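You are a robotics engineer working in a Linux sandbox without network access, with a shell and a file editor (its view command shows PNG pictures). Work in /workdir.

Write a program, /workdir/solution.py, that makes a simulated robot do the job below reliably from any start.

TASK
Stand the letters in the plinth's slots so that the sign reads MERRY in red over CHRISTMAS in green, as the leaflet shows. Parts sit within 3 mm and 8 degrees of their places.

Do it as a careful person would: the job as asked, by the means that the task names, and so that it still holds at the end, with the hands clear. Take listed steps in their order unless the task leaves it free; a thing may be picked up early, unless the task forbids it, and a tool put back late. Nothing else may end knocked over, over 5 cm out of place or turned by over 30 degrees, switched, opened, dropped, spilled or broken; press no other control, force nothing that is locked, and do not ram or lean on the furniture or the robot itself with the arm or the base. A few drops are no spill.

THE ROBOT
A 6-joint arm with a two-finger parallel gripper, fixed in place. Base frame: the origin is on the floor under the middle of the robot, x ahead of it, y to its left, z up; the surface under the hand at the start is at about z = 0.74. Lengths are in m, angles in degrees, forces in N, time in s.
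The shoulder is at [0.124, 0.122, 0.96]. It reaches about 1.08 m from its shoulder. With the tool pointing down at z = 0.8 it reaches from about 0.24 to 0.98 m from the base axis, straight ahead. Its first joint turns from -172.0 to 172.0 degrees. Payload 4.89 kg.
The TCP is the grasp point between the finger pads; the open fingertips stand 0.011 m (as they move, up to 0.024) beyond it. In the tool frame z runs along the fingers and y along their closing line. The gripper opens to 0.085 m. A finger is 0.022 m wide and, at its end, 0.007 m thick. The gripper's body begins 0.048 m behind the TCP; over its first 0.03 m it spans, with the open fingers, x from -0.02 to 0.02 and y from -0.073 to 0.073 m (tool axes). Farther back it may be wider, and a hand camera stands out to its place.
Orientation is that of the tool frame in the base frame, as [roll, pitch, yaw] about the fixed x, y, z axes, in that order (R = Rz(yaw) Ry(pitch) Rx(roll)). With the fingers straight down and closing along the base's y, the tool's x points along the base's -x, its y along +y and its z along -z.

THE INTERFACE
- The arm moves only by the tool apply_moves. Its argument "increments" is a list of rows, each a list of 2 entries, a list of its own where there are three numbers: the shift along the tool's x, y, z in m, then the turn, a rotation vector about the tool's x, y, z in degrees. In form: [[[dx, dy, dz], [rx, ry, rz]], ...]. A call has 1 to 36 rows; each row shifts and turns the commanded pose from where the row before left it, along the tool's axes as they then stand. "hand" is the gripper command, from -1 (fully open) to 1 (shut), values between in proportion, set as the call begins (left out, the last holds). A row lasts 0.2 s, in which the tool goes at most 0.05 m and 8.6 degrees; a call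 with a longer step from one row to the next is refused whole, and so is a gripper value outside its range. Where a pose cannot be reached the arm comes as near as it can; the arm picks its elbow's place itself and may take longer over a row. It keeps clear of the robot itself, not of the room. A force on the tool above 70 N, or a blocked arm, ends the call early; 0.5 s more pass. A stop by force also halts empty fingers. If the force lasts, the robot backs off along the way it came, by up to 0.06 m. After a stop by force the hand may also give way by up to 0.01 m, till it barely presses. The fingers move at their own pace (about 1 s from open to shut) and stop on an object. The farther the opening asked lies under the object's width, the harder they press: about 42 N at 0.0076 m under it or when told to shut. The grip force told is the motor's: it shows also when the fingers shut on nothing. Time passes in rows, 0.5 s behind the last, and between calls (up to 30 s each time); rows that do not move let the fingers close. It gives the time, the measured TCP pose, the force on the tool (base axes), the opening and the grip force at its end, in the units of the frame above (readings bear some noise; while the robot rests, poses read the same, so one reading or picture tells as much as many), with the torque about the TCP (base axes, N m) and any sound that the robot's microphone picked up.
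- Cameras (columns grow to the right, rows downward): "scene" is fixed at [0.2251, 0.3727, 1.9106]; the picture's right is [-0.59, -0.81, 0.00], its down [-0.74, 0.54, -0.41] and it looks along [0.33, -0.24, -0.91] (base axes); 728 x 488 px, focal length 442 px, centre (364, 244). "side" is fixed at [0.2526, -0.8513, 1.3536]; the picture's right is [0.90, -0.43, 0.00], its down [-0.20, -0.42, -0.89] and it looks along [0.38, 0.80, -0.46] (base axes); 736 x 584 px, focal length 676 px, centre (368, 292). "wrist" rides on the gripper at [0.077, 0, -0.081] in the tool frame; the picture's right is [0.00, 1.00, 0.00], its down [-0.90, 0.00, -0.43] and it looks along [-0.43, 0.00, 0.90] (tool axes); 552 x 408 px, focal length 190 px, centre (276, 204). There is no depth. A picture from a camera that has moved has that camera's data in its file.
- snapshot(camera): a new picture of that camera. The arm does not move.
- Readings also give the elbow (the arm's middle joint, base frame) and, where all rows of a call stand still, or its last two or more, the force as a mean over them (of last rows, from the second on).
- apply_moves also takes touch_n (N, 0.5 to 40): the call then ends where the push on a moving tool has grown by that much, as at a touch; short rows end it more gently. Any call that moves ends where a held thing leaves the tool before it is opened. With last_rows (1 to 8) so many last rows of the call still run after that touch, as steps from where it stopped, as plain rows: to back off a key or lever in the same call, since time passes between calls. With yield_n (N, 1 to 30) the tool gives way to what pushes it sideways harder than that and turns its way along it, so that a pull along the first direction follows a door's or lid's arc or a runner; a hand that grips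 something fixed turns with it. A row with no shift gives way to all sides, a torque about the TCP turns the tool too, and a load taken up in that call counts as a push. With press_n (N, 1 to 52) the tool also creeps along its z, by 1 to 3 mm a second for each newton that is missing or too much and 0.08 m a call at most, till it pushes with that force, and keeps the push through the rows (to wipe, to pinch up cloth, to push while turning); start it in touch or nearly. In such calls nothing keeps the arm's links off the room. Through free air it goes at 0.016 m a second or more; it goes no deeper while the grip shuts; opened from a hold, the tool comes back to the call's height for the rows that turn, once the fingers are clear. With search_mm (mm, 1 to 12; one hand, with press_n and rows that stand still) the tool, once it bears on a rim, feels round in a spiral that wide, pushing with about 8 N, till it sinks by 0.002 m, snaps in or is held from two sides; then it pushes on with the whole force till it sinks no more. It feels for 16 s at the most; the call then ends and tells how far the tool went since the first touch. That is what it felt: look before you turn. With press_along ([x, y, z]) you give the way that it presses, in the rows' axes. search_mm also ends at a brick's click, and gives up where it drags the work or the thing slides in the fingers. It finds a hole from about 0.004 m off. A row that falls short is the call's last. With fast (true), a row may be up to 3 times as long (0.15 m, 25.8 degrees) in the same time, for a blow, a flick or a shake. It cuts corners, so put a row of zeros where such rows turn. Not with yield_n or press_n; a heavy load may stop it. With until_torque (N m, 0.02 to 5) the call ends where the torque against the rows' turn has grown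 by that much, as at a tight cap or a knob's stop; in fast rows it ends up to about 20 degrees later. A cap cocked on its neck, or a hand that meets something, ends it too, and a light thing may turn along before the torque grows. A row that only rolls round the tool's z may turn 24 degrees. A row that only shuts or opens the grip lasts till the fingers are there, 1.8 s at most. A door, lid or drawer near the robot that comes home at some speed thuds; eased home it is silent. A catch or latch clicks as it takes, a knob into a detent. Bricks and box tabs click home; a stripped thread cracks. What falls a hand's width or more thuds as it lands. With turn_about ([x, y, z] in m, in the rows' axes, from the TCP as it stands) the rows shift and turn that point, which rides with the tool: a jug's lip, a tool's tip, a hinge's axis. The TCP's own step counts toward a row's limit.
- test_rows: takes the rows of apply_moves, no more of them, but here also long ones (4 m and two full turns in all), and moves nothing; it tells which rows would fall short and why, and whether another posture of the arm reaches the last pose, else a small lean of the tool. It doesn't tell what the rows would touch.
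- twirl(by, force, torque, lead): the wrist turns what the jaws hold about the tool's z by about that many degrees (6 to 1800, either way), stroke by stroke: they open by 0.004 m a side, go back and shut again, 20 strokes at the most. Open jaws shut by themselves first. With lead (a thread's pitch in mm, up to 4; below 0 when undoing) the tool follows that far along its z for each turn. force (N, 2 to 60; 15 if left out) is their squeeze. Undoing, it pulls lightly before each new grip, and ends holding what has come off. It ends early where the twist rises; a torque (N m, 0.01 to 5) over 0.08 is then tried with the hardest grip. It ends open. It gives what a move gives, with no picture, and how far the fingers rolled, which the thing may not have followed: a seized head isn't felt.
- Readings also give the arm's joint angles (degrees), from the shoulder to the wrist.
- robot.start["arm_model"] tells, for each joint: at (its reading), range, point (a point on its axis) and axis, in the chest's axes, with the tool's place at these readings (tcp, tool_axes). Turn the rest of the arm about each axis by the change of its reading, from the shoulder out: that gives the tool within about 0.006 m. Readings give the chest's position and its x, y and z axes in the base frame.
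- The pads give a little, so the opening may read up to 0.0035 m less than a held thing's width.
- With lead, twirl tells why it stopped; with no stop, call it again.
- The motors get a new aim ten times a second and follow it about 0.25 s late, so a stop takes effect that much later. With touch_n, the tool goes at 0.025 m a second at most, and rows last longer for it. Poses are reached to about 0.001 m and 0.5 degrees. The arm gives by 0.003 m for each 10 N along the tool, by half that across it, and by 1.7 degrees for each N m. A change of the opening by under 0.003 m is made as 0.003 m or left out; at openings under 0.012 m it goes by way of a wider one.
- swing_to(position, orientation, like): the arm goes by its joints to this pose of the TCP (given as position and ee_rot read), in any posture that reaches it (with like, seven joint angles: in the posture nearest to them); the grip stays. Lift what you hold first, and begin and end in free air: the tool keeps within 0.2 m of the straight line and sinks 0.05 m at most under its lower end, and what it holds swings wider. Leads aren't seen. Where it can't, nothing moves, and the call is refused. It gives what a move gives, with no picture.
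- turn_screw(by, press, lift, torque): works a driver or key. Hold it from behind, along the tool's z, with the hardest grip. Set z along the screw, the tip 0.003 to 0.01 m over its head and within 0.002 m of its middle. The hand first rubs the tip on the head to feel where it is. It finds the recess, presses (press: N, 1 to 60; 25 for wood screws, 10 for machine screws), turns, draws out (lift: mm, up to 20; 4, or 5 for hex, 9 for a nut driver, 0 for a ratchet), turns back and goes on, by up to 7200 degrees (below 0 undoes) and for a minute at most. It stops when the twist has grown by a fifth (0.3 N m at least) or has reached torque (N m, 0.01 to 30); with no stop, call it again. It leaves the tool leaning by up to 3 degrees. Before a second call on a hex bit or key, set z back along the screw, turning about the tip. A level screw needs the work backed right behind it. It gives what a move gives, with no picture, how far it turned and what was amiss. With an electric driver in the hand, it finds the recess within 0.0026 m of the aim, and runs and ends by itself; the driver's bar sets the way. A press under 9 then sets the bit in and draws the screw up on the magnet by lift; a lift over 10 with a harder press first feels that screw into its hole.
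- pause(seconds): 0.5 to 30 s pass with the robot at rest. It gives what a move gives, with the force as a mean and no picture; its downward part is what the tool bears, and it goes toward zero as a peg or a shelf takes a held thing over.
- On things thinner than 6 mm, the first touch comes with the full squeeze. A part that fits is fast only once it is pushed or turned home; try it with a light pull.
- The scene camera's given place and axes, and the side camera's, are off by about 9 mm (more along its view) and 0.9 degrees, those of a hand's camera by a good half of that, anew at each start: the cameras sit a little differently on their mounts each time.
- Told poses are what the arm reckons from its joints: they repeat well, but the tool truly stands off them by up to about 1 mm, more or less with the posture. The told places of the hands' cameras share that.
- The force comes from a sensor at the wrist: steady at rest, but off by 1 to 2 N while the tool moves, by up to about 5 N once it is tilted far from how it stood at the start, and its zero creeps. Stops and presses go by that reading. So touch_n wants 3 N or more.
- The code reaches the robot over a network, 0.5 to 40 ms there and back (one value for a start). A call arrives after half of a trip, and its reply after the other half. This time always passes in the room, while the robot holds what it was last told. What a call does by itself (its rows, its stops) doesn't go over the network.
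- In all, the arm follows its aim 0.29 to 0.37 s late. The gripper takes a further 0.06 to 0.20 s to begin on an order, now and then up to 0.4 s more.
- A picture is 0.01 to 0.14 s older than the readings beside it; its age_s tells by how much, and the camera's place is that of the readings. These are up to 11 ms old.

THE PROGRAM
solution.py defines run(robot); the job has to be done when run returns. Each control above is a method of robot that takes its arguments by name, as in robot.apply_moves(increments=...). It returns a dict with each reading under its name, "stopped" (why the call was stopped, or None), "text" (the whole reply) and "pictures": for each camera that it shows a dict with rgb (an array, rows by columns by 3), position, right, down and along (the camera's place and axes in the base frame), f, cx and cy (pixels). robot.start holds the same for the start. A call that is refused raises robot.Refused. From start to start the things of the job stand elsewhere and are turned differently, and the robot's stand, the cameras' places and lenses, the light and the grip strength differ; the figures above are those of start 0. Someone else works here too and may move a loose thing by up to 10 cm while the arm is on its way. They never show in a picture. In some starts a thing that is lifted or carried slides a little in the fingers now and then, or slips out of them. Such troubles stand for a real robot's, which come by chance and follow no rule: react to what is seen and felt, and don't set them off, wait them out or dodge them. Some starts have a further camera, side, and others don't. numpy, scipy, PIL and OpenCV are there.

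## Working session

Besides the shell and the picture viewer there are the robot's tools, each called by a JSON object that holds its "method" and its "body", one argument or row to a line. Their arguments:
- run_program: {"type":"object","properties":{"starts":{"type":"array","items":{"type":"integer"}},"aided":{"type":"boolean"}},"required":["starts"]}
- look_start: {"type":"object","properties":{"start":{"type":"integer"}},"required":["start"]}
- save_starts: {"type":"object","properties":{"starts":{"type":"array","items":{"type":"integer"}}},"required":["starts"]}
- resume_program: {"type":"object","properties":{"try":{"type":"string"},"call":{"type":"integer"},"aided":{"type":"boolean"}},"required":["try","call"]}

Start 0 reads:
time_s: 0.0
position: [0.5065, -0.0829, 1.0707]
ee_rot: [179.9, -0.1, 179.7]
ft_force: [0.0, 0.0, 0.0]
moment: [0.0, 0.0, 0.0]
gripper_width: 0.0851
gripper_force: 0.1
joint angles: [-27.7, -6.9, 0.0, 107.1, 100.0, 90.0, -27.3]
elbow: [0.0179, 0.0301, 1.3821]
chest position: [0.0, 0.0002, 0.9599]
chest axes: [[1.0, 0.0004, 0.0], [-0.0004, 1.0, 0.0], [0.0, 0.0, 1.0]]
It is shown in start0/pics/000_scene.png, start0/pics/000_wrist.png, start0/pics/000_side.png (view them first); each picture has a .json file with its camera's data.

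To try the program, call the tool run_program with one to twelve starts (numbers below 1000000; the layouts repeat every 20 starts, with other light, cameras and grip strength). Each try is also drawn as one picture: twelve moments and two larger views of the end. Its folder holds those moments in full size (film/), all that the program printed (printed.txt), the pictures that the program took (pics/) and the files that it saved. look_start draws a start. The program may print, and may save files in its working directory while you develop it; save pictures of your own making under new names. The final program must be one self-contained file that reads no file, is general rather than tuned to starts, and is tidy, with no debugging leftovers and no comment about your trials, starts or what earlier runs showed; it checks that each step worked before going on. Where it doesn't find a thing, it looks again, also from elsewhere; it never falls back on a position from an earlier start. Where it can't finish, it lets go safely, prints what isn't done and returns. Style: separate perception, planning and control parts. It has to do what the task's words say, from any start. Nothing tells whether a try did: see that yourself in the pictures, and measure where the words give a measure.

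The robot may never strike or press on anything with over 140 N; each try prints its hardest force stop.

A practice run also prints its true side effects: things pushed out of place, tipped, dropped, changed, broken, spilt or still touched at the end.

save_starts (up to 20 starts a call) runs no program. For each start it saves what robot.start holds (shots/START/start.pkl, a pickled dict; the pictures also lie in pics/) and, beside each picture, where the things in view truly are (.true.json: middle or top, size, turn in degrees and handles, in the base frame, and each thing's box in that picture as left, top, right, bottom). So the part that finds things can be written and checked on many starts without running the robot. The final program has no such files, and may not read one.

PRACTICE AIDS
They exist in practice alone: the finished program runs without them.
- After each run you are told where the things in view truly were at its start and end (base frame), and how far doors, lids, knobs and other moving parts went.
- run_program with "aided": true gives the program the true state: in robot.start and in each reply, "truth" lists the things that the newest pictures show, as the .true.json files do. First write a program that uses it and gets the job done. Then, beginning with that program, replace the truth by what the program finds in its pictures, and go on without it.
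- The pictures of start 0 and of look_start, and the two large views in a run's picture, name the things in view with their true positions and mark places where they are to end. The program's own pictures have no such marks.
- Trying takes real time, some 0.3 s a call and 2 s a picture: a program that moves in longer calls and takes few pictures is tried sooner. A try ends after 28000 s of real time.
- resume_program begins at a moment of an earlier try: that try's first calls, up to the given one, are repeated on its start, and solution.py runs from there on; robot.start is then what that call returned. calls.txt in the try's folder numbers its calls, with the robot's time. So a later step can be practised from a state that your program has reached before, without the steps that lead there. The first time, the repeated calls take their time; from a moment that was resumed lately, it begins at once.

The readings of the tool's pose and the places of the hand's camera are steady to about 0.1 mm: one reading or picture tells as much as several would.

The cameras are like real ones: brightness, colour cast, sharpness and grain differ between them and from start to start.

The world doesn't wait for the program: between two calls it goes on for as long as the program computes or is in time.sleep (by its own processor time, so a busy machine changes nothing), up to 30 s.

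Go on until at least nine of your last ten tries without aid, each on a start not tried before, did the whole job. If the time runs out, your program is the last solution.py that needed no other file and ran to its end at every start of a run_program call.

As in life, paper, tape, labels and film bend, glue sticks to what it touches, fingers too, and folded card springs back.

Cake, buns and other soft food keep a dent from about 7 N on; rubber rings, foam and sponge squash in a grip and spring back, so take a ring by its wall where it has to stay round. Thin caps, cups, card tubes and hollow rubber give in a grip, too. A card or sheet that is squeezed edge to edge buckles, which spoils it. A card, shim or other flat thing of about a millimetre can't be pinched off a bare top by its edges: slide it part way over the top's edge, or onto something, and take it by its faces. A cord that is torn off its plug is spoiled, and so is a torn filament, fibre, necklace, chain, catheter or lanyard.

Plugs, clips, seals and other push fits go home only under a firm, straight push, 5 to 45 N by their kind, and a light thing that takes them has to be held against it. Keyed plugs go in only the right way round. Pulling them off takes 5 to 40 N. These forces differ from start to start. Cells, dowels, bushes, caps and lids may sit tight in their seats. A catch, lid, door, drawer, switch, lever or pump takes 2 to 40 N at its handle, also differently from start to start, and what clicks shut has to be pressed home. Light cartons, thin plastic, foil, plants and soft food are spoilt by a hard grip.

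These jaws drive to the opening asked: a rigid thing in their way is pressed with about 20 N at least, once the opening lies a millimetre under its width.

```bash
cd /workdir; ls -laR . | head -50; cat start0/pics/*.json; nproc; free -g; python3 -c "import cv2, scipy, numpy; print(cv2.__version__, scipy.__version__, numpy.__version__)"; pip list 2>/dev/null
```

```text
.:
total 16
drwxr-xr-x  4 agent agent 4096 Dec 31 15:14 .
drwxr-xr-x 22 root  root  4096 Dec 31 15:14 ..
drwxr-xr-x  2 agent agent 4096 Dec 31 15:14 pics
drwxr-xr-x  3 agent agent 4096 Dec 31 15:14 start0

./pics:
total 8
drwxr-xr-x 2 agent agent 4096 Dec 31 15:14 .
drwxr-xr-x 4 agent agent 4096 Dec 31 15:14 ..

./start0:
total 12
drwxr-xr-x 3 agent agent 4096 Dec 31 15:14 .
drwxr-xr-x 4 agent agent 4096 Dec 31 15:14 ..
drwxr-xr-x 2 agent agent 4096 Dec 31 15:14 pics

./start0/pics:
total 1492
drwxr-xr-x 2 agent agent   4096 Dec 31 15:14 .
drwxr-xr-x 3 agent agent   4096 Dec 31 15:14 ..
-rw-r--r-- 1 agent agent    199 Jan  1  1970 000_scene.json
-rw-r--r-- 1 agent agent 521125 Jan  1  1970 000_scene.png
-rw-r--r-- 1 agent agent    198 Jan  1  1970 000_side.json
-rw-r--r-- 1 agent agent 664379 Jan  1  1970 000_side.png
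-rw-r--r-- 1 agent agent    195 Jan  1  1970 000_wrist.json
-rw-r--r-- 1 agent agent 314208 Jan  1  1970 000_wrist.png
{"position": [0.2251, 0.3727, 1.9106], "right": [-0.5903, -0.8072, 0.0], "down": [-0.7351, 0.5376, -0.4131], "along": [0.3334, -0.2438, -0.9107], "f": 442.5, "cx": 364.0, "cy": 244.0, "age_s": 0.089}{"position": [0.2526, -0.8513, 1.3536], "right": [0.9021, -0.4315, 0.0], "down": [-0.1995, -0.417, -0.8867], "along": [0.3826, 0.7999, -0.4623], "f": 676.0, "cx": 368.0, "cy": 292.0, "age_s": 0.097}{"position": [0.4291, -0.0823, 1.1524], "right": [0.0068, 1.0, 0.0021], "down": [0.9034, -0.007, 0.4288], "along": [0.4288, -0.001, -0.9034], "f": 190.5, "cx": 276.0, "cy": 204.0, "age_s": 0.028}2
               total        used        free      shared  buff/cache   available
Mem:               3           0           3           0           0           3
Swap:              0           0           0
4.12.0 1.16.1 2.3.5
```

View /workdir/start0/pics/000_scene.png

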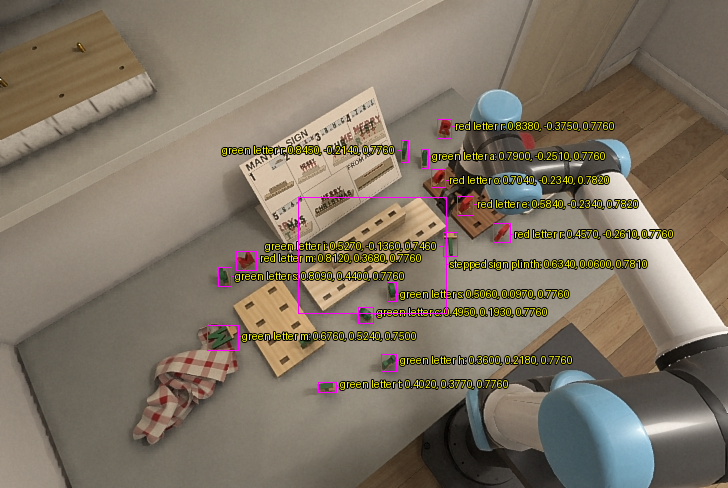

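View /workdir/start0/pics/000_wrist.png

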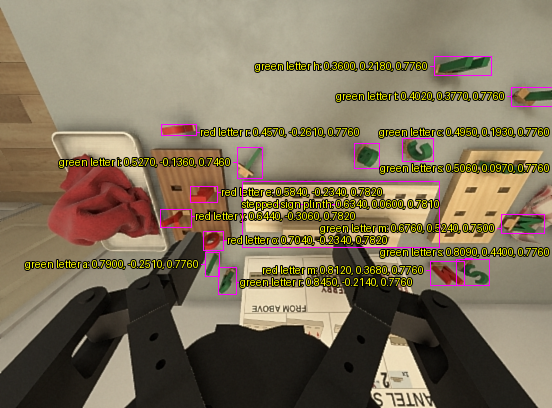

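View /workdir/start0/pics/000_side.png

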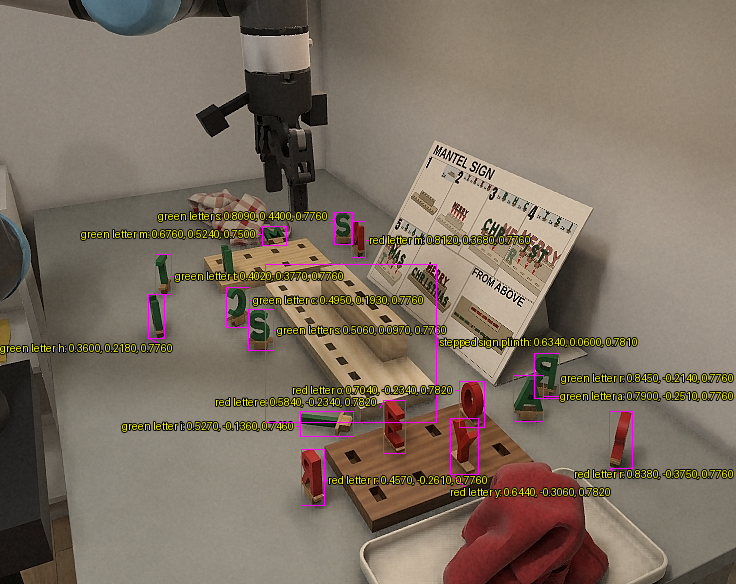

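{"method": "save_starts", "body": {
  "starts": [0,1,2,3,4,5,6,7,8,9,10,11,12,13,14,15,16,17,18,19]
}}

```text
shots/0: start.pkl, pics/000_scene.true.json, pics/000_wrist.true.json, pics/000_side.true.json
shots/1: start.pkl, pics/000_scene.true.json, pics/000_wrist.true.json, pics/000_side.true.json
shots/2: start.pkl, pics/000_scene.true.json, pics/000_wrist.true.json, pics/000_side.true.json
shots/3: start.pkl, pics/000_scene.true.json, pics/000_wrist.true.json, pics/000_side.true.json
shots/4: start.pkl, pics/000_scene.true.json, pics/000_wrist.true.json, pics/000_side.true.json
shots/5: start.pkl, pics/000_scene.true.json, pics/000_wrist.true.json, pics/000_side.true.json
shots/6: start.pkl, pics/000_scene.true.json, pics/000_wrist.true.json, pics/000_side.true.json
shots/7: start.pkl, pics/000_scene.true.json, pics/000_wrist.true.json, pics/000_side.true.json
shots/8: start.pkl, pics/000_scene.true.json, pics/000_wrist.true.json, pics/000_side.true.json
shots/9: start.pkl, pics/000_scene.true.json, pics/000_wrist.true.json, pics/000_side.true.json
shots/10: start.pkl, pics/000_scene.true.json, pics/000_wrist.true.json, pics/000_side.true.json
shots/11: start.pkl, pics/000_scene.true.json, pics/000_wrist.true.json, pics/000_side.true.json
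shots/12: start.pkl, pics/000_scene.true.json, pics/000_wrist.true.json, pics/000_side.true.json
shots/13: start.pkl, pics/000_scene.true.json, pics/000_wrist.true.json, pics/000_side.true.json
shots/14: start.pkl, pics/000_scene.true.json, pics/000_wrist.true.json, pics/000_side.true.json
shots/15: start.pkl, pics/000_scene.true.json, pics/000_wrist.true.json, pics/000_side.true.json
shots/16: start.pkl, pics/000_scene.true.json, pics/000_wrist.true.json, pics/000_side.true.json
shots/17: start.pkl, pics/000_scene.true.json, pics/000_wrist.true.json, pics/000_side.true.json
shots/18: start.pkl, pics/000_scene.true.json, pics/000_wrist.true.json, pics/000_side.true.json
shots/19: start.pkl, pics/000_scene.true.json, pics/000_wrist.true.json, pics/000_side.true.json
```

```bash
cd /workdir; mkdir -p dev viz; cat > dev/common.py <<'E'
import pickle, json, numpy as np, cv2, glob
def load(s):
    return pickle.load(open(f'/workdir/shots/{s}/start.pkl','rb'))
def truth(s):
    out={}
    for f in glob.glob(f'/workdir/shots/{s}/pics/*.true.json'):
        for t in json.load(open(f))['things']:
            out[(t['name'],tuple(t['centre']))]=t
    return list(out.values())
def save(name,rgb,k=1):
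    im=rgb if k==1 else cv2.resize(rgb,None,fx=k,fy=k,interpolation=cv2.INTER_CUBIC)
    cv2.imwrite('/workdir/viz/'+name+'.png',im[...,::-1] if im.ndim==3 else im)
E
cd dev; python3 -c "
from common import *
for s in range(20):
    st=load(s); T=truth(s)
    print('==',s,st['position'],st['ee_rot'],st['joint angles'],st['chest position'],{c:(p['rgb'].shape[:2],p['f']) for c,p in st['pictures'].items()})
    for t in sorted(T,key=lambda t:t['name']):
        print('   ',t['name'].replace(' letter',''),t['centre'],t['size'] if 'plinth' in t['name'] or s<3 else '',t['yaw'],t['tilt'],t['foot_top_z'])
" | head -230; python3 -c "
from common import *
st=load(0)
save('a',st['pictures']['side']['rgb'][120:560,130:680],3)
"
```

```text
== 0 [0.5065, -0.0829, 1.0707] [179.9, -0.1, 179.7] [-27.7, -6.9, 0.0, 107.1, 100.0, 90.0, -27.3] [0.0, 0.0002, 0.9599] {'scene': ((488, 728), 442.5), 'wrist': ((408, 552), 190.5), 'side': ((584, 736), 676.0)}
    green a [0.79, -0.251, 0.776] [0.04, 0.013, 0.073] -31.0 0 [0.74, 0.813]
    green c [0.495, 0.193, 0.776] [0.04, 0.013, 0.073] -157.0 0 [0.74, 0.813]
    green h [0.36, 0.218, 0.776] [0.04, 0.013, 0.073] -91.0 0 [0.74, 0.813]
    green i [0.527, -0.136, 0.746] [0.04, 0.013, 0.073] 53.0 90 [0.74, 0.753]
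    green m [0.676, 0.524, 0.75] [0.04, 0.013, 0.073] 176.0 83 [0.739, 0.761]
    green r [0.845, -0.214, 0.776] [0.04, 0.013, 0.073] 132.0 0 [0.74, 0.813]
    green s [0.506, 0.097, 0.776] [0.04, 0.013, 0.073] -20.0 0 [0.74, 0.813]
    green s [0.809, 0.44, 0.776] [0.04, 0.013, 0.073] -18.0 0 [0.74, 0.813]
    green t [0.402, 0.377, 0.776] [0.04, 0.013, 0.073] 62.0 0 [0.74, 0.813]
    red e [0.584, -0.234, 0.782] [0.04, 0.013, 0.073] -90.0 0 [0.746, 0.819]
    red m [0.812, 0.368, 0.776] [0.04, 0.013, 0.073] 91.0 0 [0.74, 0.813]
    red o [0.704, -0.234, 0.782] [0.04, 0.013, 0.073] -90.0 0 [0.746, 0.819]
    red r [0.457, -0.261, 0.776] [0.04, 0.013, 0.073] 95.0 0 [0.74, 0.813]
    red r [0.838, -0.375, 0.776] [0.04, 0.013, 0.073] -144.0 0 [0.74, 0.813]
    red y [0.644, -0.306, 0.782] [0.04, 0.013, 0.073] -90.0 0 [0.746, 0.819]
    stepped sign plinth [0.634, 0.06, 0.781] [0.43, 0.124, 0.082] -90.0 0 [0.74, 0.822]
== 1 [0.4193, -0.1993, 1.1035] [-179.9, -0.1, -180.0] [-48.0, -14.0, 0.0, 108.0, 94.0, 90.1, -48.0] [0.0, 0.0001, 0.96] {'scene': ((488, 728), 478.6), 'wrist': ((408, 552), 190.5), 'side': ((584, 736), 644.9)}
    dark holder [0.614, -0.17, 0.75] [0.144, 0.23, 0.02] -90.0 0 [0.74, 0.76]
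    green a [0.864, -0.116, 0.776] [0.04, 0.013, 0.073] -38.0 0 [0.74, 0.813]
    green c [0.785, 0.618, 0.776] [0.04, 0.013, 0.073] -165.0 0 [0.74, 0.813]
    green h [0.585, 0.631, 0.751] [0.04, 0.013, 0.073] -5.0 84 [0.739, 0.763]
    green i [0.466, -0.2, 0.776] [0.04, 0.013, 0.073] -101.0 0 [0.74, 0.813]
    green m [0.481, 0.16, 0.776] [0.04, 0.013, 0.073] 123.0 0 [0.74, 0.813]
    green r [0.819, -0.108, 0.776] [0.04, 0.013, 0.073] -92.0 0 [0.74, 0.813]
    green s [0.438, 0.512, 0.776] [0.04, 0.013, 0.073] -158.0 0 [0.74, 0.813]
    green s [0.464, 0.274, 0.776] [0.04, 0.013, 0.073] 107.0 0 [0.74, 0.813]
    green t [0.793, 0.436, 0.776] [0.04, 0.013, 0.073] -142.0 0 [0.74, 0.813]Traceback (most recent call last):
  File "<string>", line 7, in <module>
    print('   ',t['name'].replace(' letter',''),t['centre'],t['size'] if 'plinth' in t['name'] or s<3 else '',t['yaw'],t['tilt'],t['foot_top_z'])
                                                            ~^^^^^^^^
KeyError: 'size'
```

View /workdir/viz/a.png

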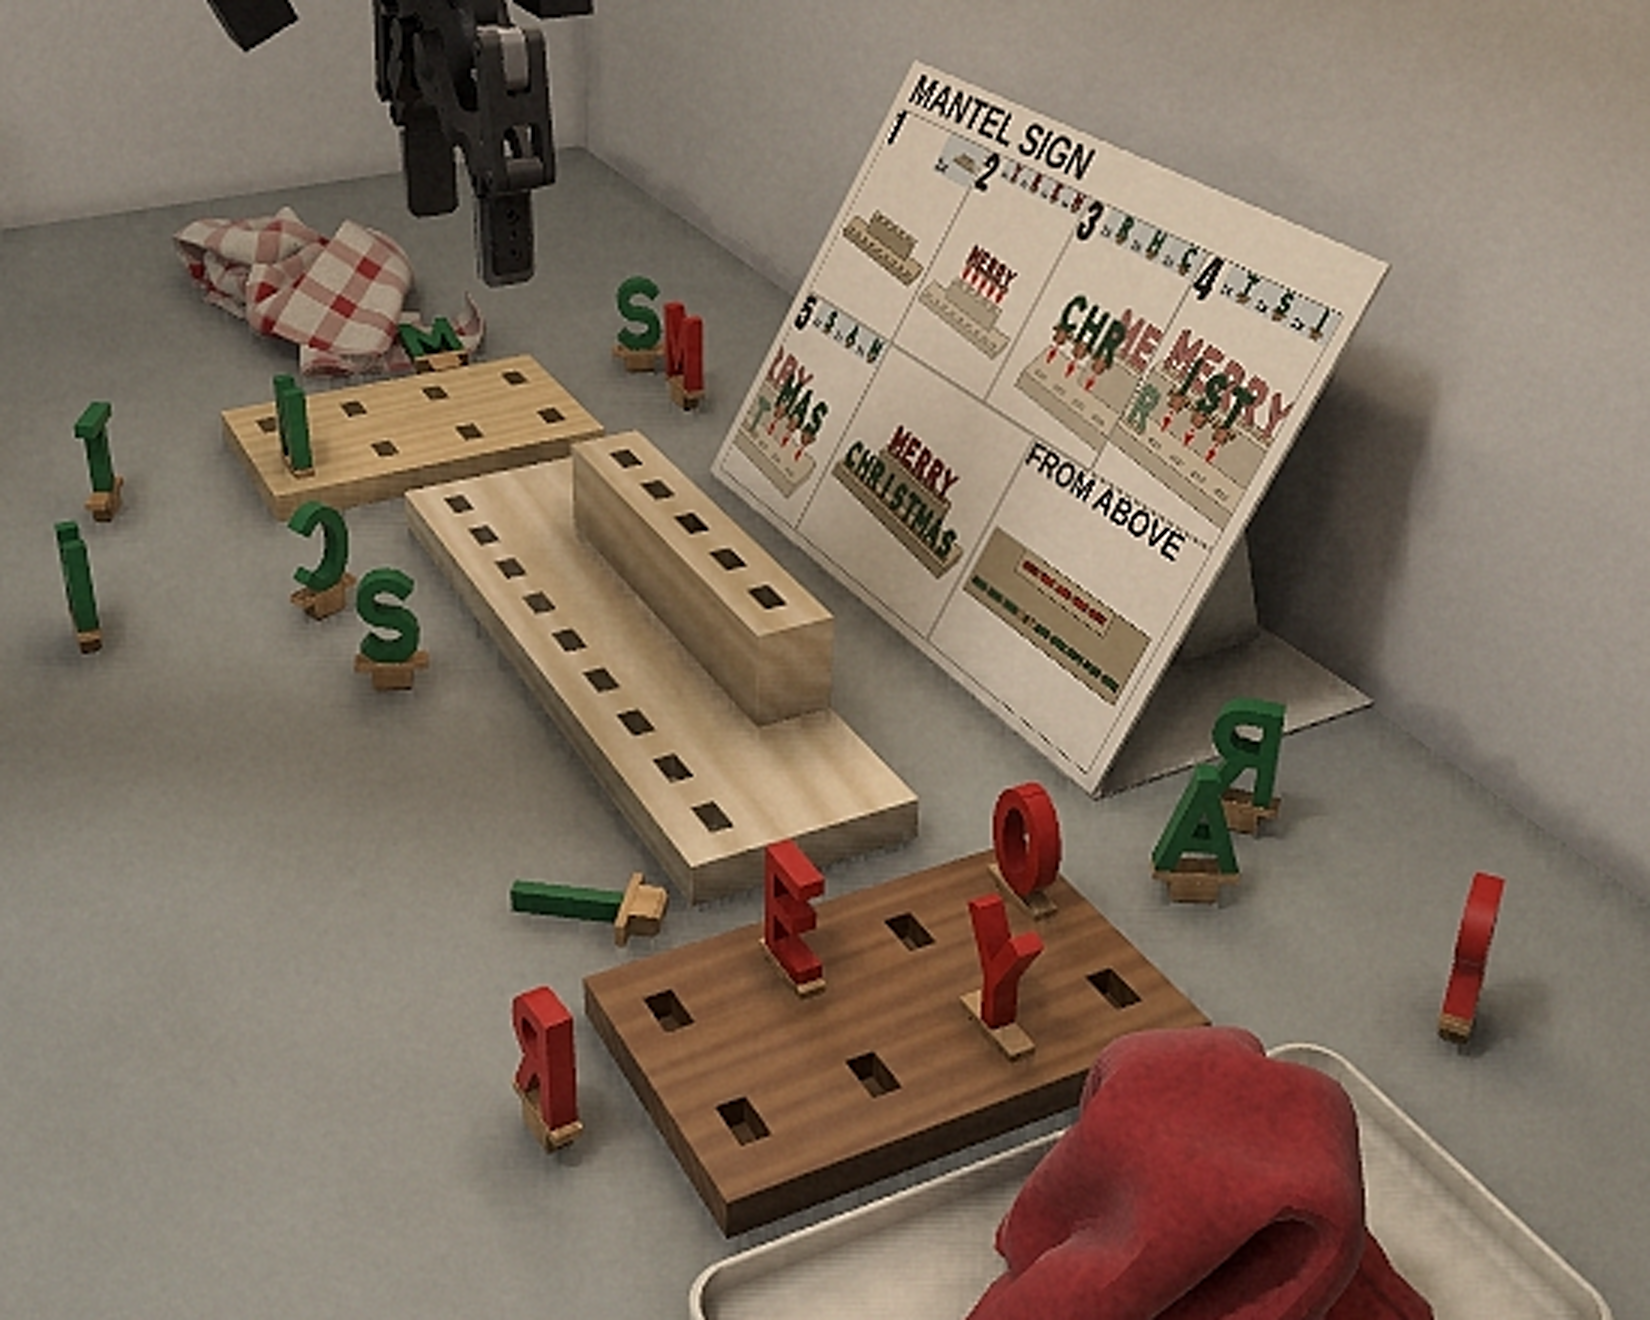

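```bash
cd /workdir/dev; python3 -c "
from common import *
for s in range(20):
    st=load(s); T=truth(s)
    print('==',s,st['position'],st['ee_rot'],st['chest position'],np.round(st['arm_model']['point'][1],3),{c:(p['rgb'].shape[:2],p['f']) for c,p in st['pictures'].items()})
    L=[]
    for t in sorted(T,key=lambda t:t['name']):
        if 'letter' in t['name'] and 'size' in t:
            L.append('%s%s(%.2f,%.2f,%.3f|%d%s)'%(t['name'][0],t['name'][-1].upper(),*t['centre'],t['yaw'],'' if t['tilt']==0 else ' TILT%d'%t['tilt']))
        else: print('   ',{k:v for k,v in t.items() if k!='box'})
    print('   ',' '.join(L))
"
```

```text
== 0 [0.5065, -0.0829, 1.0707] [179.9, -0.1, 179.7] [0.0, 0.0002, 0.9599] [0.124 0.122 0.   ] {'scene': ((488, 728), 442.5), 'wrist': ((408, 552), 190.5), 'side': ((584, 736), 676.0)}
    {'name': 'stepped sign plinth', 'centre': [0.634, 0.06, 0.781], 'size': [0.43, 0.124, 0.082], 'yaw': -90.0, 'tilt': 0, 'foot_top_z': [0.74, 0.822]}
    gA(0.79,-0.25,0.776|-31) gC(0.49,0.19,0.776|-157) gH(0.36,0.22,0.776|-91) gI(0.53,-0.14,0.746|53 TILT90) gM(0.68,0.52,0.750|176 TILT83) gR(0.84,-0.21,0.776|132) gS(0.51,0.10,0.776|-20) gS(0.81,0.44,0.776|-18) gT(0.40,0.38,0.776|62) rE(0.58,-0.23,0.782|-90) rM(0.81,0.37,0.776|91) rO(0.70,-0.23,0.782|-90) rR(0.46,-0.26,0.776|95) rR(0.84,-0.38,0.776|-144) rY(0.64,-0.31,0.782|-90)
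== 1 [0.4193, -0.1993, 1.1035] [-179.9, -0.1, -180.0] [0.0, 0.0001, 0.96] [0.162 0.092 0.   ] {'scene': ((488, 728), 478.6), 'wrist': ((408, 552), 190.5), 'side': ((584, 736), 644.9)}
    {'name': 'red christmas t-shirt', 'centre': [0.625, -0.356, 0.782], 'corners': [[0.508, -0.388, 0.753], [0.552, -0.436, 0.765], [0.712, -0.389, 0.752], [0.719, -0.286, 0.746]], 'top_z': 0.873, 'own_corners': [[0.618, -0.284, 0.746], [0.636, -0.354, 0.745], [0.525, -0.399, 0.745], [0.705, -0.303, 0.745]], 'lies_open': 0.18, 'neck': [0.61, -0.414, 0.751]}
    dR(0.61,-0.17,0.750|-90) gA(0.86,-0.12,0.776|-38) gC(0.79,0.62,0.776|-165) gH(0.58,0.63,0.751|-5 TILT84) gI(0.47,-0.20,0.776|-101) gM(0.48,0.16,0.776|123) gR(0.82,-0.11,0.776|-92) gS(0.44,0.51,0.776|-158) gS(0.46,0.27,0.776|107) gT(0.79,0.44,0.776|-142) rE(0.58,-0.13,0.782|-90) rM(0.73,0.32,0.776|53) rR(0.46,-0.05,0.776|-33) rR(0.87,-0.26,0.776|-97) rY(0.58,-0.08,0.776|-174)
== 2 [0.4041, 0.4387, 1.0779] [180.0, 0.0, 180.0] [-0.0001, -0.0, 0.9598] [-0.025  0.109  0.   ] {'scene': ((488, 728), 388.6), 'wrist': ((408, 552), 190.5), 'side': ((584, 736), 604.0)}
    gA(0.75,-0.06,0.776|-58) gC(0.76,0.47,0.776|0) gH(0.77,0.56,0.776|103) gI(0.55,-0.18,0.776|162) gM(0.49,0.14,0.776|-92) gN(0.52,0.35,0.782|-90) gR(0.80,-0.36,0.776|173) gS(0.48,0.28,0.776|-153) gS(0.88,0.40,0.776|42) gT(0.42,0.40,0.776|-143) pR(0.61,0.39,0.750|-90) rE(0.41,-0.37,0.776|-87) rM(0.54,0.52,0.776|-108) rR(0.49,-0.06,0.776|67) rR(0.77,-0.20,0.776|179) rY(0.88,-0.27,0.776|129)
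== 3 [0.4152, 0.3522, 1.021] [-180.0, 0.0, -179.9] [0.0002, 0.0002, 0.96] [-0.007  0.12   0.   ] {'scene': ((488, 728), 533.3), 'wrist': ((408, 552), 190.5), 'side': ((584, 736), 622.9)}
    gA(0.96,-0.18,0.776|-101) gC(0.57,0.25,0.776|165) gH(0.55,0.34,0.776|-12) gI(0.53,-0.17,0.776|4) gM(0.56,0.38,0.776|164) gN(0.62,0.45,0.782|-90) gR(0.80,-0.21,0.782|-90) gS(0.61,0.15,0.776|46) gS(0.67,0.60,0.776|-147) gT(0.61,0.37,0.776|-76) pR(0.71,0.49,0.750|-90) rE(0.90,-0.14,0.776|-175) rM(0.95,0.42,0.776|145) rR(0.63,0.09,0.776|-66) rR(0.87,-0.18,0.776|121) rY(0.54,-0.22,0.776|110)
== 4 [0.6175, 0.1013, 1.0365] [-180.0, 0.0, 180.0] [0.0001, 0.0001, 0.9598] [0.068 0.138 0.   ] {'scene': ((488, 728), 404.1), 'wrist': ((408, 552), 190.5), 'side': ((584, 736), 767.8)}
    {'name': 'stepped sign plinth', 'centre': [0.634, 0.21, 0.781], 'size': [0.43, 0.124, 0.082], 'yaw': -90.0, 'tilt': 0, 'foot_top_z': [0.74, 0.822]}
    gA(0.86,-0.08,0.776|26) gC(0.40,0.52,0.776|34) gH(0.54,0.73,0.776|-92) gI(0.73,0.09,0.776|76) gM(0.52,0.39,0.776|101) gR(0.71,-0.14,0.782|-78) gS(0.85,0.54,0.776|-140) gS(0.38,0.42,0.776|139) gT(0.51,0.26,0.776|169) rE(0.81,-0.06,0.776|-85) rM(0.81,0.51,0.776|79) rO(0.69,-0.07,0.782|-78) rR(0.47,0.08,0.776|78) rR(0.50,-0.18,0.759|-77 TILT94) rY(0.85,-0.03,0.776|-97)
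== 5 [0.621, 0.0693, 1.0177] [180.0, 0.0, 180.0] [-0.0001, -0.0, 0.9601] [0.076 0.137 0.   ] {'scene': ((488, 728), 590.6), 'wrist': ((408, 552), 190.5), 'side': ((584, 736), 802.3)}
    dR(0.67,-0.07,0.750|-88) gA(0.90,-0.14,0.776|-80) gC(0.82,0.75,0.776|41) gH(0.49,0.42,0.776|-143) gI(0.58,-0.11,0.782|-88) gM(0.78,0.43,0.776|-120) gR(0.78,0.08,0.776|52) gS(0.55,0.38,0.776|-120) gS(0.88,0.52,0.776|37) gT(0.49,0.29,0.776|78) rE(0.48,-0.11,0.776|15) rM(0.52,0.69,0.776|-23) rO(0.76,-0.03,0.782|-88) rR(0.53,0.16,0.776|-108) rR(0.95,-0.07,0.776|160) rY(0.85,-0.04,0.776|38)
== 6 [0.592, -0.1504, 1.1055] [180.0, 0.0, -179.9] [-0.0001, 0.0002, 0.96] [0.129 0.12  0.   ] {'scene': ((488, 728), 606.9), 'wrist': ((408, 552), 190.5), 'side': ((584, 736), 563.9)}
    dR(0.60,-0.21,0.750|-95) gA(0.85,-0.15,0.776|169) gC(0.47,0.22,0.776|88) gH(0.87,0.51,0.776|-89) gI(0.42,-0.30,0.776|-131) gM(0.34,0.29,0.776|-15) gR(0.78,-0.29,0.759|-8 TILT94) gS(0.75,0.00,0.776|-58) gS(0.77,0.47,0.776|-173) gT(0.52,0.28,0.776|-4) rE(0.50,0.12,0.776|140) rM(0.83,0.42,0.776|-78) rO(0.69,-0.18,0.782|-95) rR(0.53,0.04,0.776|53) rR(0.57,-0.24,0.782|-95) rY(0.88,-0.20,0.776|12)
== 7 [0.5197, 0.2092, 1.0406] [-180.0, 0.0, -180.0] [0.0001, 0.0, 0.96] [0.038 0.136 0.   ] {'scene': ((488, 728), 670.4), 'wrist': ((408, 552), 190.5), 'side': ((584, 736), 575.4)}
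    {'name': 'stepped sign plinth', 'centre': [0.684, 0.06, 0.781], 'size': [0.43, 0.124, 0.082], 'yaw': -90.0, 'tilt': 0, 'foot_top_z': [0.74, 0.822]}
    gA(0.87,-0.33,0.776|89) gC(0.87,0.49,0.776|32) gH(0.57,0.11,0.776|85) gI(0.48,-0.32,0.776|-2) gM(0.80,0.08,0.776|102) gN(0.59,0.34,0.782|-90) gR(0.83,-0.27,0.776|-154) gS(0.50,0.35,0.776|-110) gS(0.51,0.45,0.776|161) gT(0.43,0.26,0.776|-114) rE(0.93,-0.37,0.776|-26) rM(0.90,0.39,0.776|158) rR(0.49,-0.20,0.776|112) rR(0.89,-0.21,0.776|112) rY(0.82,-0.20,0.776|178)
== 8 [0.5948, -0.0275, 1.0995] [-180.0, 0.1, 180.0] [0.0, -0.0001, 0.9599] [0.101 0.132 0.   ] {'scene': ((488, 728), 449.3), 'wrist': ((408, 552), 190.5), 'side': ((584, 736), 802.3)}
    {'name': 'stepped sign plinth', 'centre': [0.634, 0.11, 0.781], 'size': [0.43, 0.124, 0.082], 'yaw': -90.0, 'tilt': 0, 'foot_top_z': [0.74, 0.822]}
    gA(0.64,-0.18,0.782|-90) gC(0.52,0.59,0.776|-105) gH(0.48,0.54,0.776|16) gI(0.44,-0.24,0.776|-131) gM(0.83,0.46,0.776|-49) gR(0.82,-0.30,0.776|158) gS(0.41,0.28,0.776|171) gS(0.84,0.40,0.776|87) gT(0.53,0.26,0.776|110) rE(0.58,-0.18,0.782|-90) rM(0.58,0.55,0.776|76) rO(0.70,-0.18,0.782|-90) rR(0.49,-0.05,0.776|-147) rR(0.58,-0.26,0.782|-90) rY(0.81,-0.16,0.776|178)
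== 9 [0.5599, 0.0149, 1.0564] [-180.0, -0.1, 180.0] [0.0, -0.0002, 0.9599] [0.093 0.134 0.   ] {'scene': ((488, 728), 633.6), 'wrist': ((408, 552), 190.5), 'side': ((584, 736), 634.4)}
    {'name': 'leaflet', 'centre': [0.874, 0.06, 0.873], 'size': [0.42, 0.193, 0.265], 'yaw': -90.0, 'tilt': 0, 'foot_top_z': [0.74, 1.005]}
    {'name': 'stepped sign plinth', 'centre': [0.634, 0.06, 0.781], 'size': [0.43, 0.124, 0.082], 'yaw': -90.0, 'tilt': 0, 'foot_top_z': [0.74, 0.822]}
    gA(0.79,-0.31,0.776|-16) gC(0.81,0.34,0.776|82) gH(0.80,0.43,0.776|-155) gI(0.65,-0.19,0.776|7) gM(0.36,0.35,0.776|157) gR(0.74,-0.15,0.776|-127) gS(0.54,0.52,0.776|107) gS(0.51,0.17,0.776|170) gT(0.61,0.49,0.776|-19) rE(0.41,-0.37,0.776|-130) rM(0.73,0.18,0.776|73) rR(0.45,-0.11,0.776|126) rR(0.90,-0.21,0.776|12) rY(0.80,-0.25,0.776|-79)
== 10 [0.5585, -0.1794, 1.0874] [180.0, -0.1, 180.0] [-0.0, -0.0, 0.96] [0.138 0.114 0.   ] {'scene': ((488, 728), 417.8), 'wrist': ((408, 552), 190.5), 'side': ((584, 736), 617.6)}
    dR(0.61,-0.17,0.750|-90) gA(0.64,-0.13,0.782|-90) gC(0.46,0.27,0.776|-165) gH(0.45,0.61,0.776|-29) gI(0.45,-0.19,0.776|-168) gM(0.52,0.20,0.776|-140) gR(0.70,-0.21,0.782|-90) gS(0.72,0.26,0.776|-98) gS(0.77,0.51,0.776|53) gT(0.55,0.63,0.776|163) rE(0.81,-0.25,0.776|-70) rM(0.44,0.47,0.776|140) rO(0.70,-0.13,0.782|-90) rR(0.43,-0.02,0.776|-39) rR(0.58,-0.21,0.782|-90) rY(0.85,-0.18,0.776|110)
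== 11 [0.4001, 0.3008, 1.0292] [180.0, -0.1, 179.5] [0.0003, 0.0001, 0.96] [0.003 0.126 0.   ] {'scene': ((488, 728), 422.0), 'wrist': ((408, 552), 190.5), 'side': ((584, 736), 654.0)}
    gA(0.83,-0.35,0.776|-138) gC(0.34,0.19,0.776|120) gH(0.80,0.23,0.776|-66) gI(0.52,-0.41,0.782|-90) gM(0.87,0.28,0.776|-123) gN(0.52,0.25,0.782|-90) gR(0.43,-0.39,0.758|3 TILT96) gS(0.52,0.03,0.776|-163) gS(0.44,-0.00,0.776|-16) gT(0.47,0.27,0.776|21) pR(0.61,0.29,0.750|-90) rE(0.86,-0.29,0.776|94) rM(0.85,0.36,0.776|38) rR(0.50,-0.22,0.776|-166) rR(0.58,-0.41,0.782|-90) rY(0.81,-0.45,0.776|96)
== 12 [0.4256, -0.1947, 1.0824] [-179.9, -0.1, -179.9] [-0.0, 0.0, 0.96] [0.161 0.094 0.   ] {'scene': ((488, 728), 495.4), 'wrist': ((408, 552), 190.5), 'side': ((584, 736), 720.7)}
    dR(0.66,-0.32,0.750|-90) gA(0.86,-0.35,0.776|93) gC(0.46,0.19,0.776|133) gH(0.88,0.25,0.776|-164) gI(0.73,-0.23,0.746|-90 TILT90) gM(0.49,0.32,0.776|-46) gR(0.79,-0.15,0.776|60) gS(0.54,0.08,0.776|86) gS(0.52,0.24,0.776|-21) gT(0.93,0.31,0.776|144) rE(0.89,-0.27,0.776|68) rM(0.79,0.07,0.776|38) rR(0.54,-0.22,0.776|-166) rR(0.46,-0.37,0.776|-172) rY(0.80,-0.09,0.776|173)
== 13 [0.4621, -0.1555, 0.9998] [180.0, 0.0, -179.9] [-0.0, -0.0, 0.9601] [0.147 0.107 0.   ] {'scene': ((488, 728), 670.4), 'wrist': ((408, 552), 190.5), 'side': ((584, 736), 606.1)}
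    {'name': 'red christmas t-shirt', 'centre': [0.725, -0.356, 0.782], 'corners': [[0.608, -0.387, 0.753], [0.652, -0.436, 0.765], [0.812, -0.389, 0.752], [0.819, -0.286, 0.746]], 'top_z': 0.873, 'own_corners': [[0.718, -0.284, 0.746], [0.736, -0.354, 0.745], [0.625, -0.399, 0.745], [0.805, -0.303, 0.745]], 'lies_open': 0.18, 'neck': [0.71, -0.414, 0.751]}
    dR(0.71,-0.17,0.750|-90) gA(0.85,0.02,0.776|92) gC(0.89,0.52,0.776|90) gH(0.56,0.58,0.776|108) gI(0.89,-0.11,0.776|12) gM(0.53,0.32,0.776|-177) gR(0.72,-0.08,0.776|-176) gS(0.83,0.34,0.776|127) gS(0.95,0.42,0.776|-138) gT(0.62,0.37,0.776|55) rE(0.87,-0.09,0.758|43 TILT95) rM(0.59,0.29,0.776|-118) rR(0.58,-0.04,0.776|-95) rR(0.53,-0.27,0.776|-93) rY(0.87,-0.19,0.776|-49)
== 14 [0.6079, -0.084, 1.0688] [180.0, 0.0, -180.0] [0.0002, 0.0, 0.9601] [0.113 0.127 0.   ] {'scene': ((488, 728), 463.6), 'wrist': ((408, 552), 190.5), 'side': ((584, 736), 668.8)}
    dR(0.61,-0.22,0.750|-90) gA(0.79,-0.14,0.776|-97) gC(0.44,0.22,0.776|-105) gH(0.50,0.29,0.776|-40) gI(0.46,-0.26,0.776|108) gM(0.45,0.36,0.776|-105) gR(0.74,0.00,0.776|-98) gS(0.41,0.45,0.776|78) gS(0.80,0.44,0.776|-123) gT(0.46,0.55,0.776|-180) rE(0.85,-0.27,0.776|-159) rM(0.73,0.27,0.776|171) rO(0.70,-0.18,0.782|-90) rR(0.47,-0.16,0.776|107) rR(0.58,-0.26,0.782|-90) rY(0.64,-0.26,0.782|-90)
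== 15 [0.4709, -0.246, 1.0117] [180.0, 0.0, 180.0] [0.0001, -0.0, 0.96] [0.161 0.094 0.   ] {'scene': ((488, 728), 465.0), 'wrist': ((408, 552), 190.5), 'side': ((584, 736), 647.8)}
    {'name': 'red christmas t-shirt', 'centre': [0.625, -0.406, 0.782], 'corners': [[0.508, -0.438, 0.753], [0.552, -0.487, 0.765], [0.712, -0.44, 0.752], [0.718, -0.336, 0.746]], 'top_z': 0.873, 'own_corners': [[0.618, -0.334, 0.746], [0.636, -0.404, 0.745], [0.524, -0.449, 0.745], [0.705, -0.354, 0.745]], 'lies_open': 0.18, 'neck': [0.61, -0.465, 0.751]}
    dR(0.61,-0.22,0.750|-90) gA(0.64,-0.18,0.782|-90) gC(0.68,0.53,0.776|31) gH(0.46,0.21,0.776|27) gI(0.43,-0.36,0.776|-98) gM(0.52,0.12,0.776|-66) gR(0.84,-0.14,0.776|112) gS(0.45,0.27,0.776|-99) gS(0.46,0.32,0.776|17) gT(0.83,0.49,0.776|-35) rE(0.87,-0.20,0.776|83) rM(0.53,0.18,0.776|5) rR(0.51,-0.05,0.776|-64) rR(0.83,-0.28,0.776|-133) rY(0.56,-0.13,0.776|162)
== 16 [0.3631, 0.4511, 1.0497] [179.9, 0.0, -179.9] [0.0, -0.0002, 0.9598] [-0.032  0.103  0.   ] {'scene': ((488, 728), 646.0), 'wrist': ((408, 552), 190.5), 'side': ((584, 736), 543.4)}
    gA(0.66,-0.13,0.776|5) gC(0.61,0.26,0.776|-89) gH(0.56,0.56,0.776|151) gI(0.98,-0.17,0.776|-65) gM(0.58,0.19,0.776|-121) gN(0.62,0.40,0.782|-90) gR(0.55,-0.24,0.776|90) gS(0.90,0.41,0.776|-165) gS(0.57,0.30,0.776|-89) gT(0.65,0.58,0.776|71) rE(0.88,-0.21,0.776|117) rM(0.56,0.36,0.776|67) rR(0.53,-0.12,0.746|-111 TILT90) rR(0.68,-0.25,0.782|-90) rY(1.00,-0.27,0.776|29)
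== 17 [0.5396, 0.049, 1.0887] [180.0, 0.0, 180.0] [0.0001, -0.0001, 0.9598] [0.085 0.136 0.   ] {'scene': ((488, 728), 599.3), 'wrist': ((408, 552), 190.5), 'side': ((584, 736), 562.3)}
    {'name': 'stepped sign plinth', 'centre': [0.684, 0.11, 0.781], 'size': [0.43, 0.124, 0.082], 'yaw': -90.0, 'tilt': 0, 'foot_top_z': [0.74, 0.822]}
    gA(0.87,-0.23,0.776|-157) gC(0.47,0.29,0.776|-62) gH(0.58,0.55,0.776|70) gI(0.51,-0.27,0.776|-144) gM(0.54,0.35,0.776|81) gR(0.98,-0.27,0.776|88) gS(0.83,0.55,0.776|106) gS(0.79,0.16,0.776|-116) gT(0.57,0.15,0.776|20) rE(0.63,-0.18,0.782|-90) rM(0.58,0.28,0.776|-74) rO(0.75,-0.18,0.782|-90) rR(0.48,-0.06,0.776|150) rR(0.91,-0.25,0.776|88) rY(0.78,-0.02,0.776|13)
== 18 [0.3709, 0.3869, 1.0577] [-180.0, 0.0, -180.0] [0.0, -0.0001, 0.9599] [-0.02   0.112  0.   ] {'scene': ((488, 728), 491.2), 'wrist': ((408, 552), 190.5), 'side': ((584, 736), 649.4)}
    gA(0.88,-0.18,0.746|29 TILT90) gC(0.42,0.51,0.776|-33) gH(0.95,0.52,0.776|137) gI(0.90,-0.10,0.776|79) gM(0.64,0.64,0.776|150) gN(0.62,0.50,0.782|-90) gR(0.92,-0.18,0.776|87) gS(0.59,0.33,0.776|97) gS(0.50,0.38,0.776|-168) gT(0.56,0.65,0.776|-73) rE(0.62,0.27,0.776|-90) rM(0.54,0.31,0.776|-154) rR(0.60,0.07,0.776|-59) rR(0.51,-0.20,0.776|-164) rY(0.74,-0.16,0.782|-90)
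== 19 [0.5737, 0.2855, 1.1054] [-180.0, 0.0, -180.0] [-0.0, -0.0001, 0.9601] [0.022 0.133 0.   ] {'scene': ((488, 728), 598.5), 'wrist': ((408, 552), 190.5), 'side': ((584, 736), 802.3)}
    {'name': 'stepped sign plinth', 'centre': [0.684, 0.16, 0.781], 'size': [0.43, 0.124, 0.082], 'yaw': -90.0, 'tilt': 0, 'foot_top_z': [0.74, 0.822]}
    gA(0.86,-0.17,0.755|-28 TILT106) gC(0.50,0.50,0.776|153) gH(0.47,0.33,0.776|157) gI(0.57,-0.21,0.782|-91) gM(0.79,0.28,0.776|47) gN(0.57,0.45,0.782|-90) gR(0.47,-0.24,0.776|-153) gS(0.51,0.18,0.776|176) gS(0.56,0.23,0.776|91) gT(0.90,0.50,0.776|145) rE(0.56,-0.09,0.758|-169 TILT95) rM(0.78,0.58,0.776|56) rR(0.48,-0.06,0.776|39) rR(0.51,-0.17,0.776|94) rY(0.92,-0.20,0.776|-53)
```

```bash
cd /workdir/dev; python3 -c "
from common import *
for g in range(5):
    rows=[]
    for s in range(g*4,g*4+4):
        st=load(s)
        a=st['pictures']['scene']['rgb']; b=st['pictures']['side']['rgb'][48:536]; c=cv2.copyMakeBorder(st['pictures']['wrist']['rgb'],40,40,0,0,0)
        r=np.hstack([a,b,c]).copy(); cv2.putText(r,str(s),(10,30),0,1,(255,255,0),2)
        rows.append(r)
    save('g%d'%g,np.vstack(rows))
"
```

```text
(no output)
```

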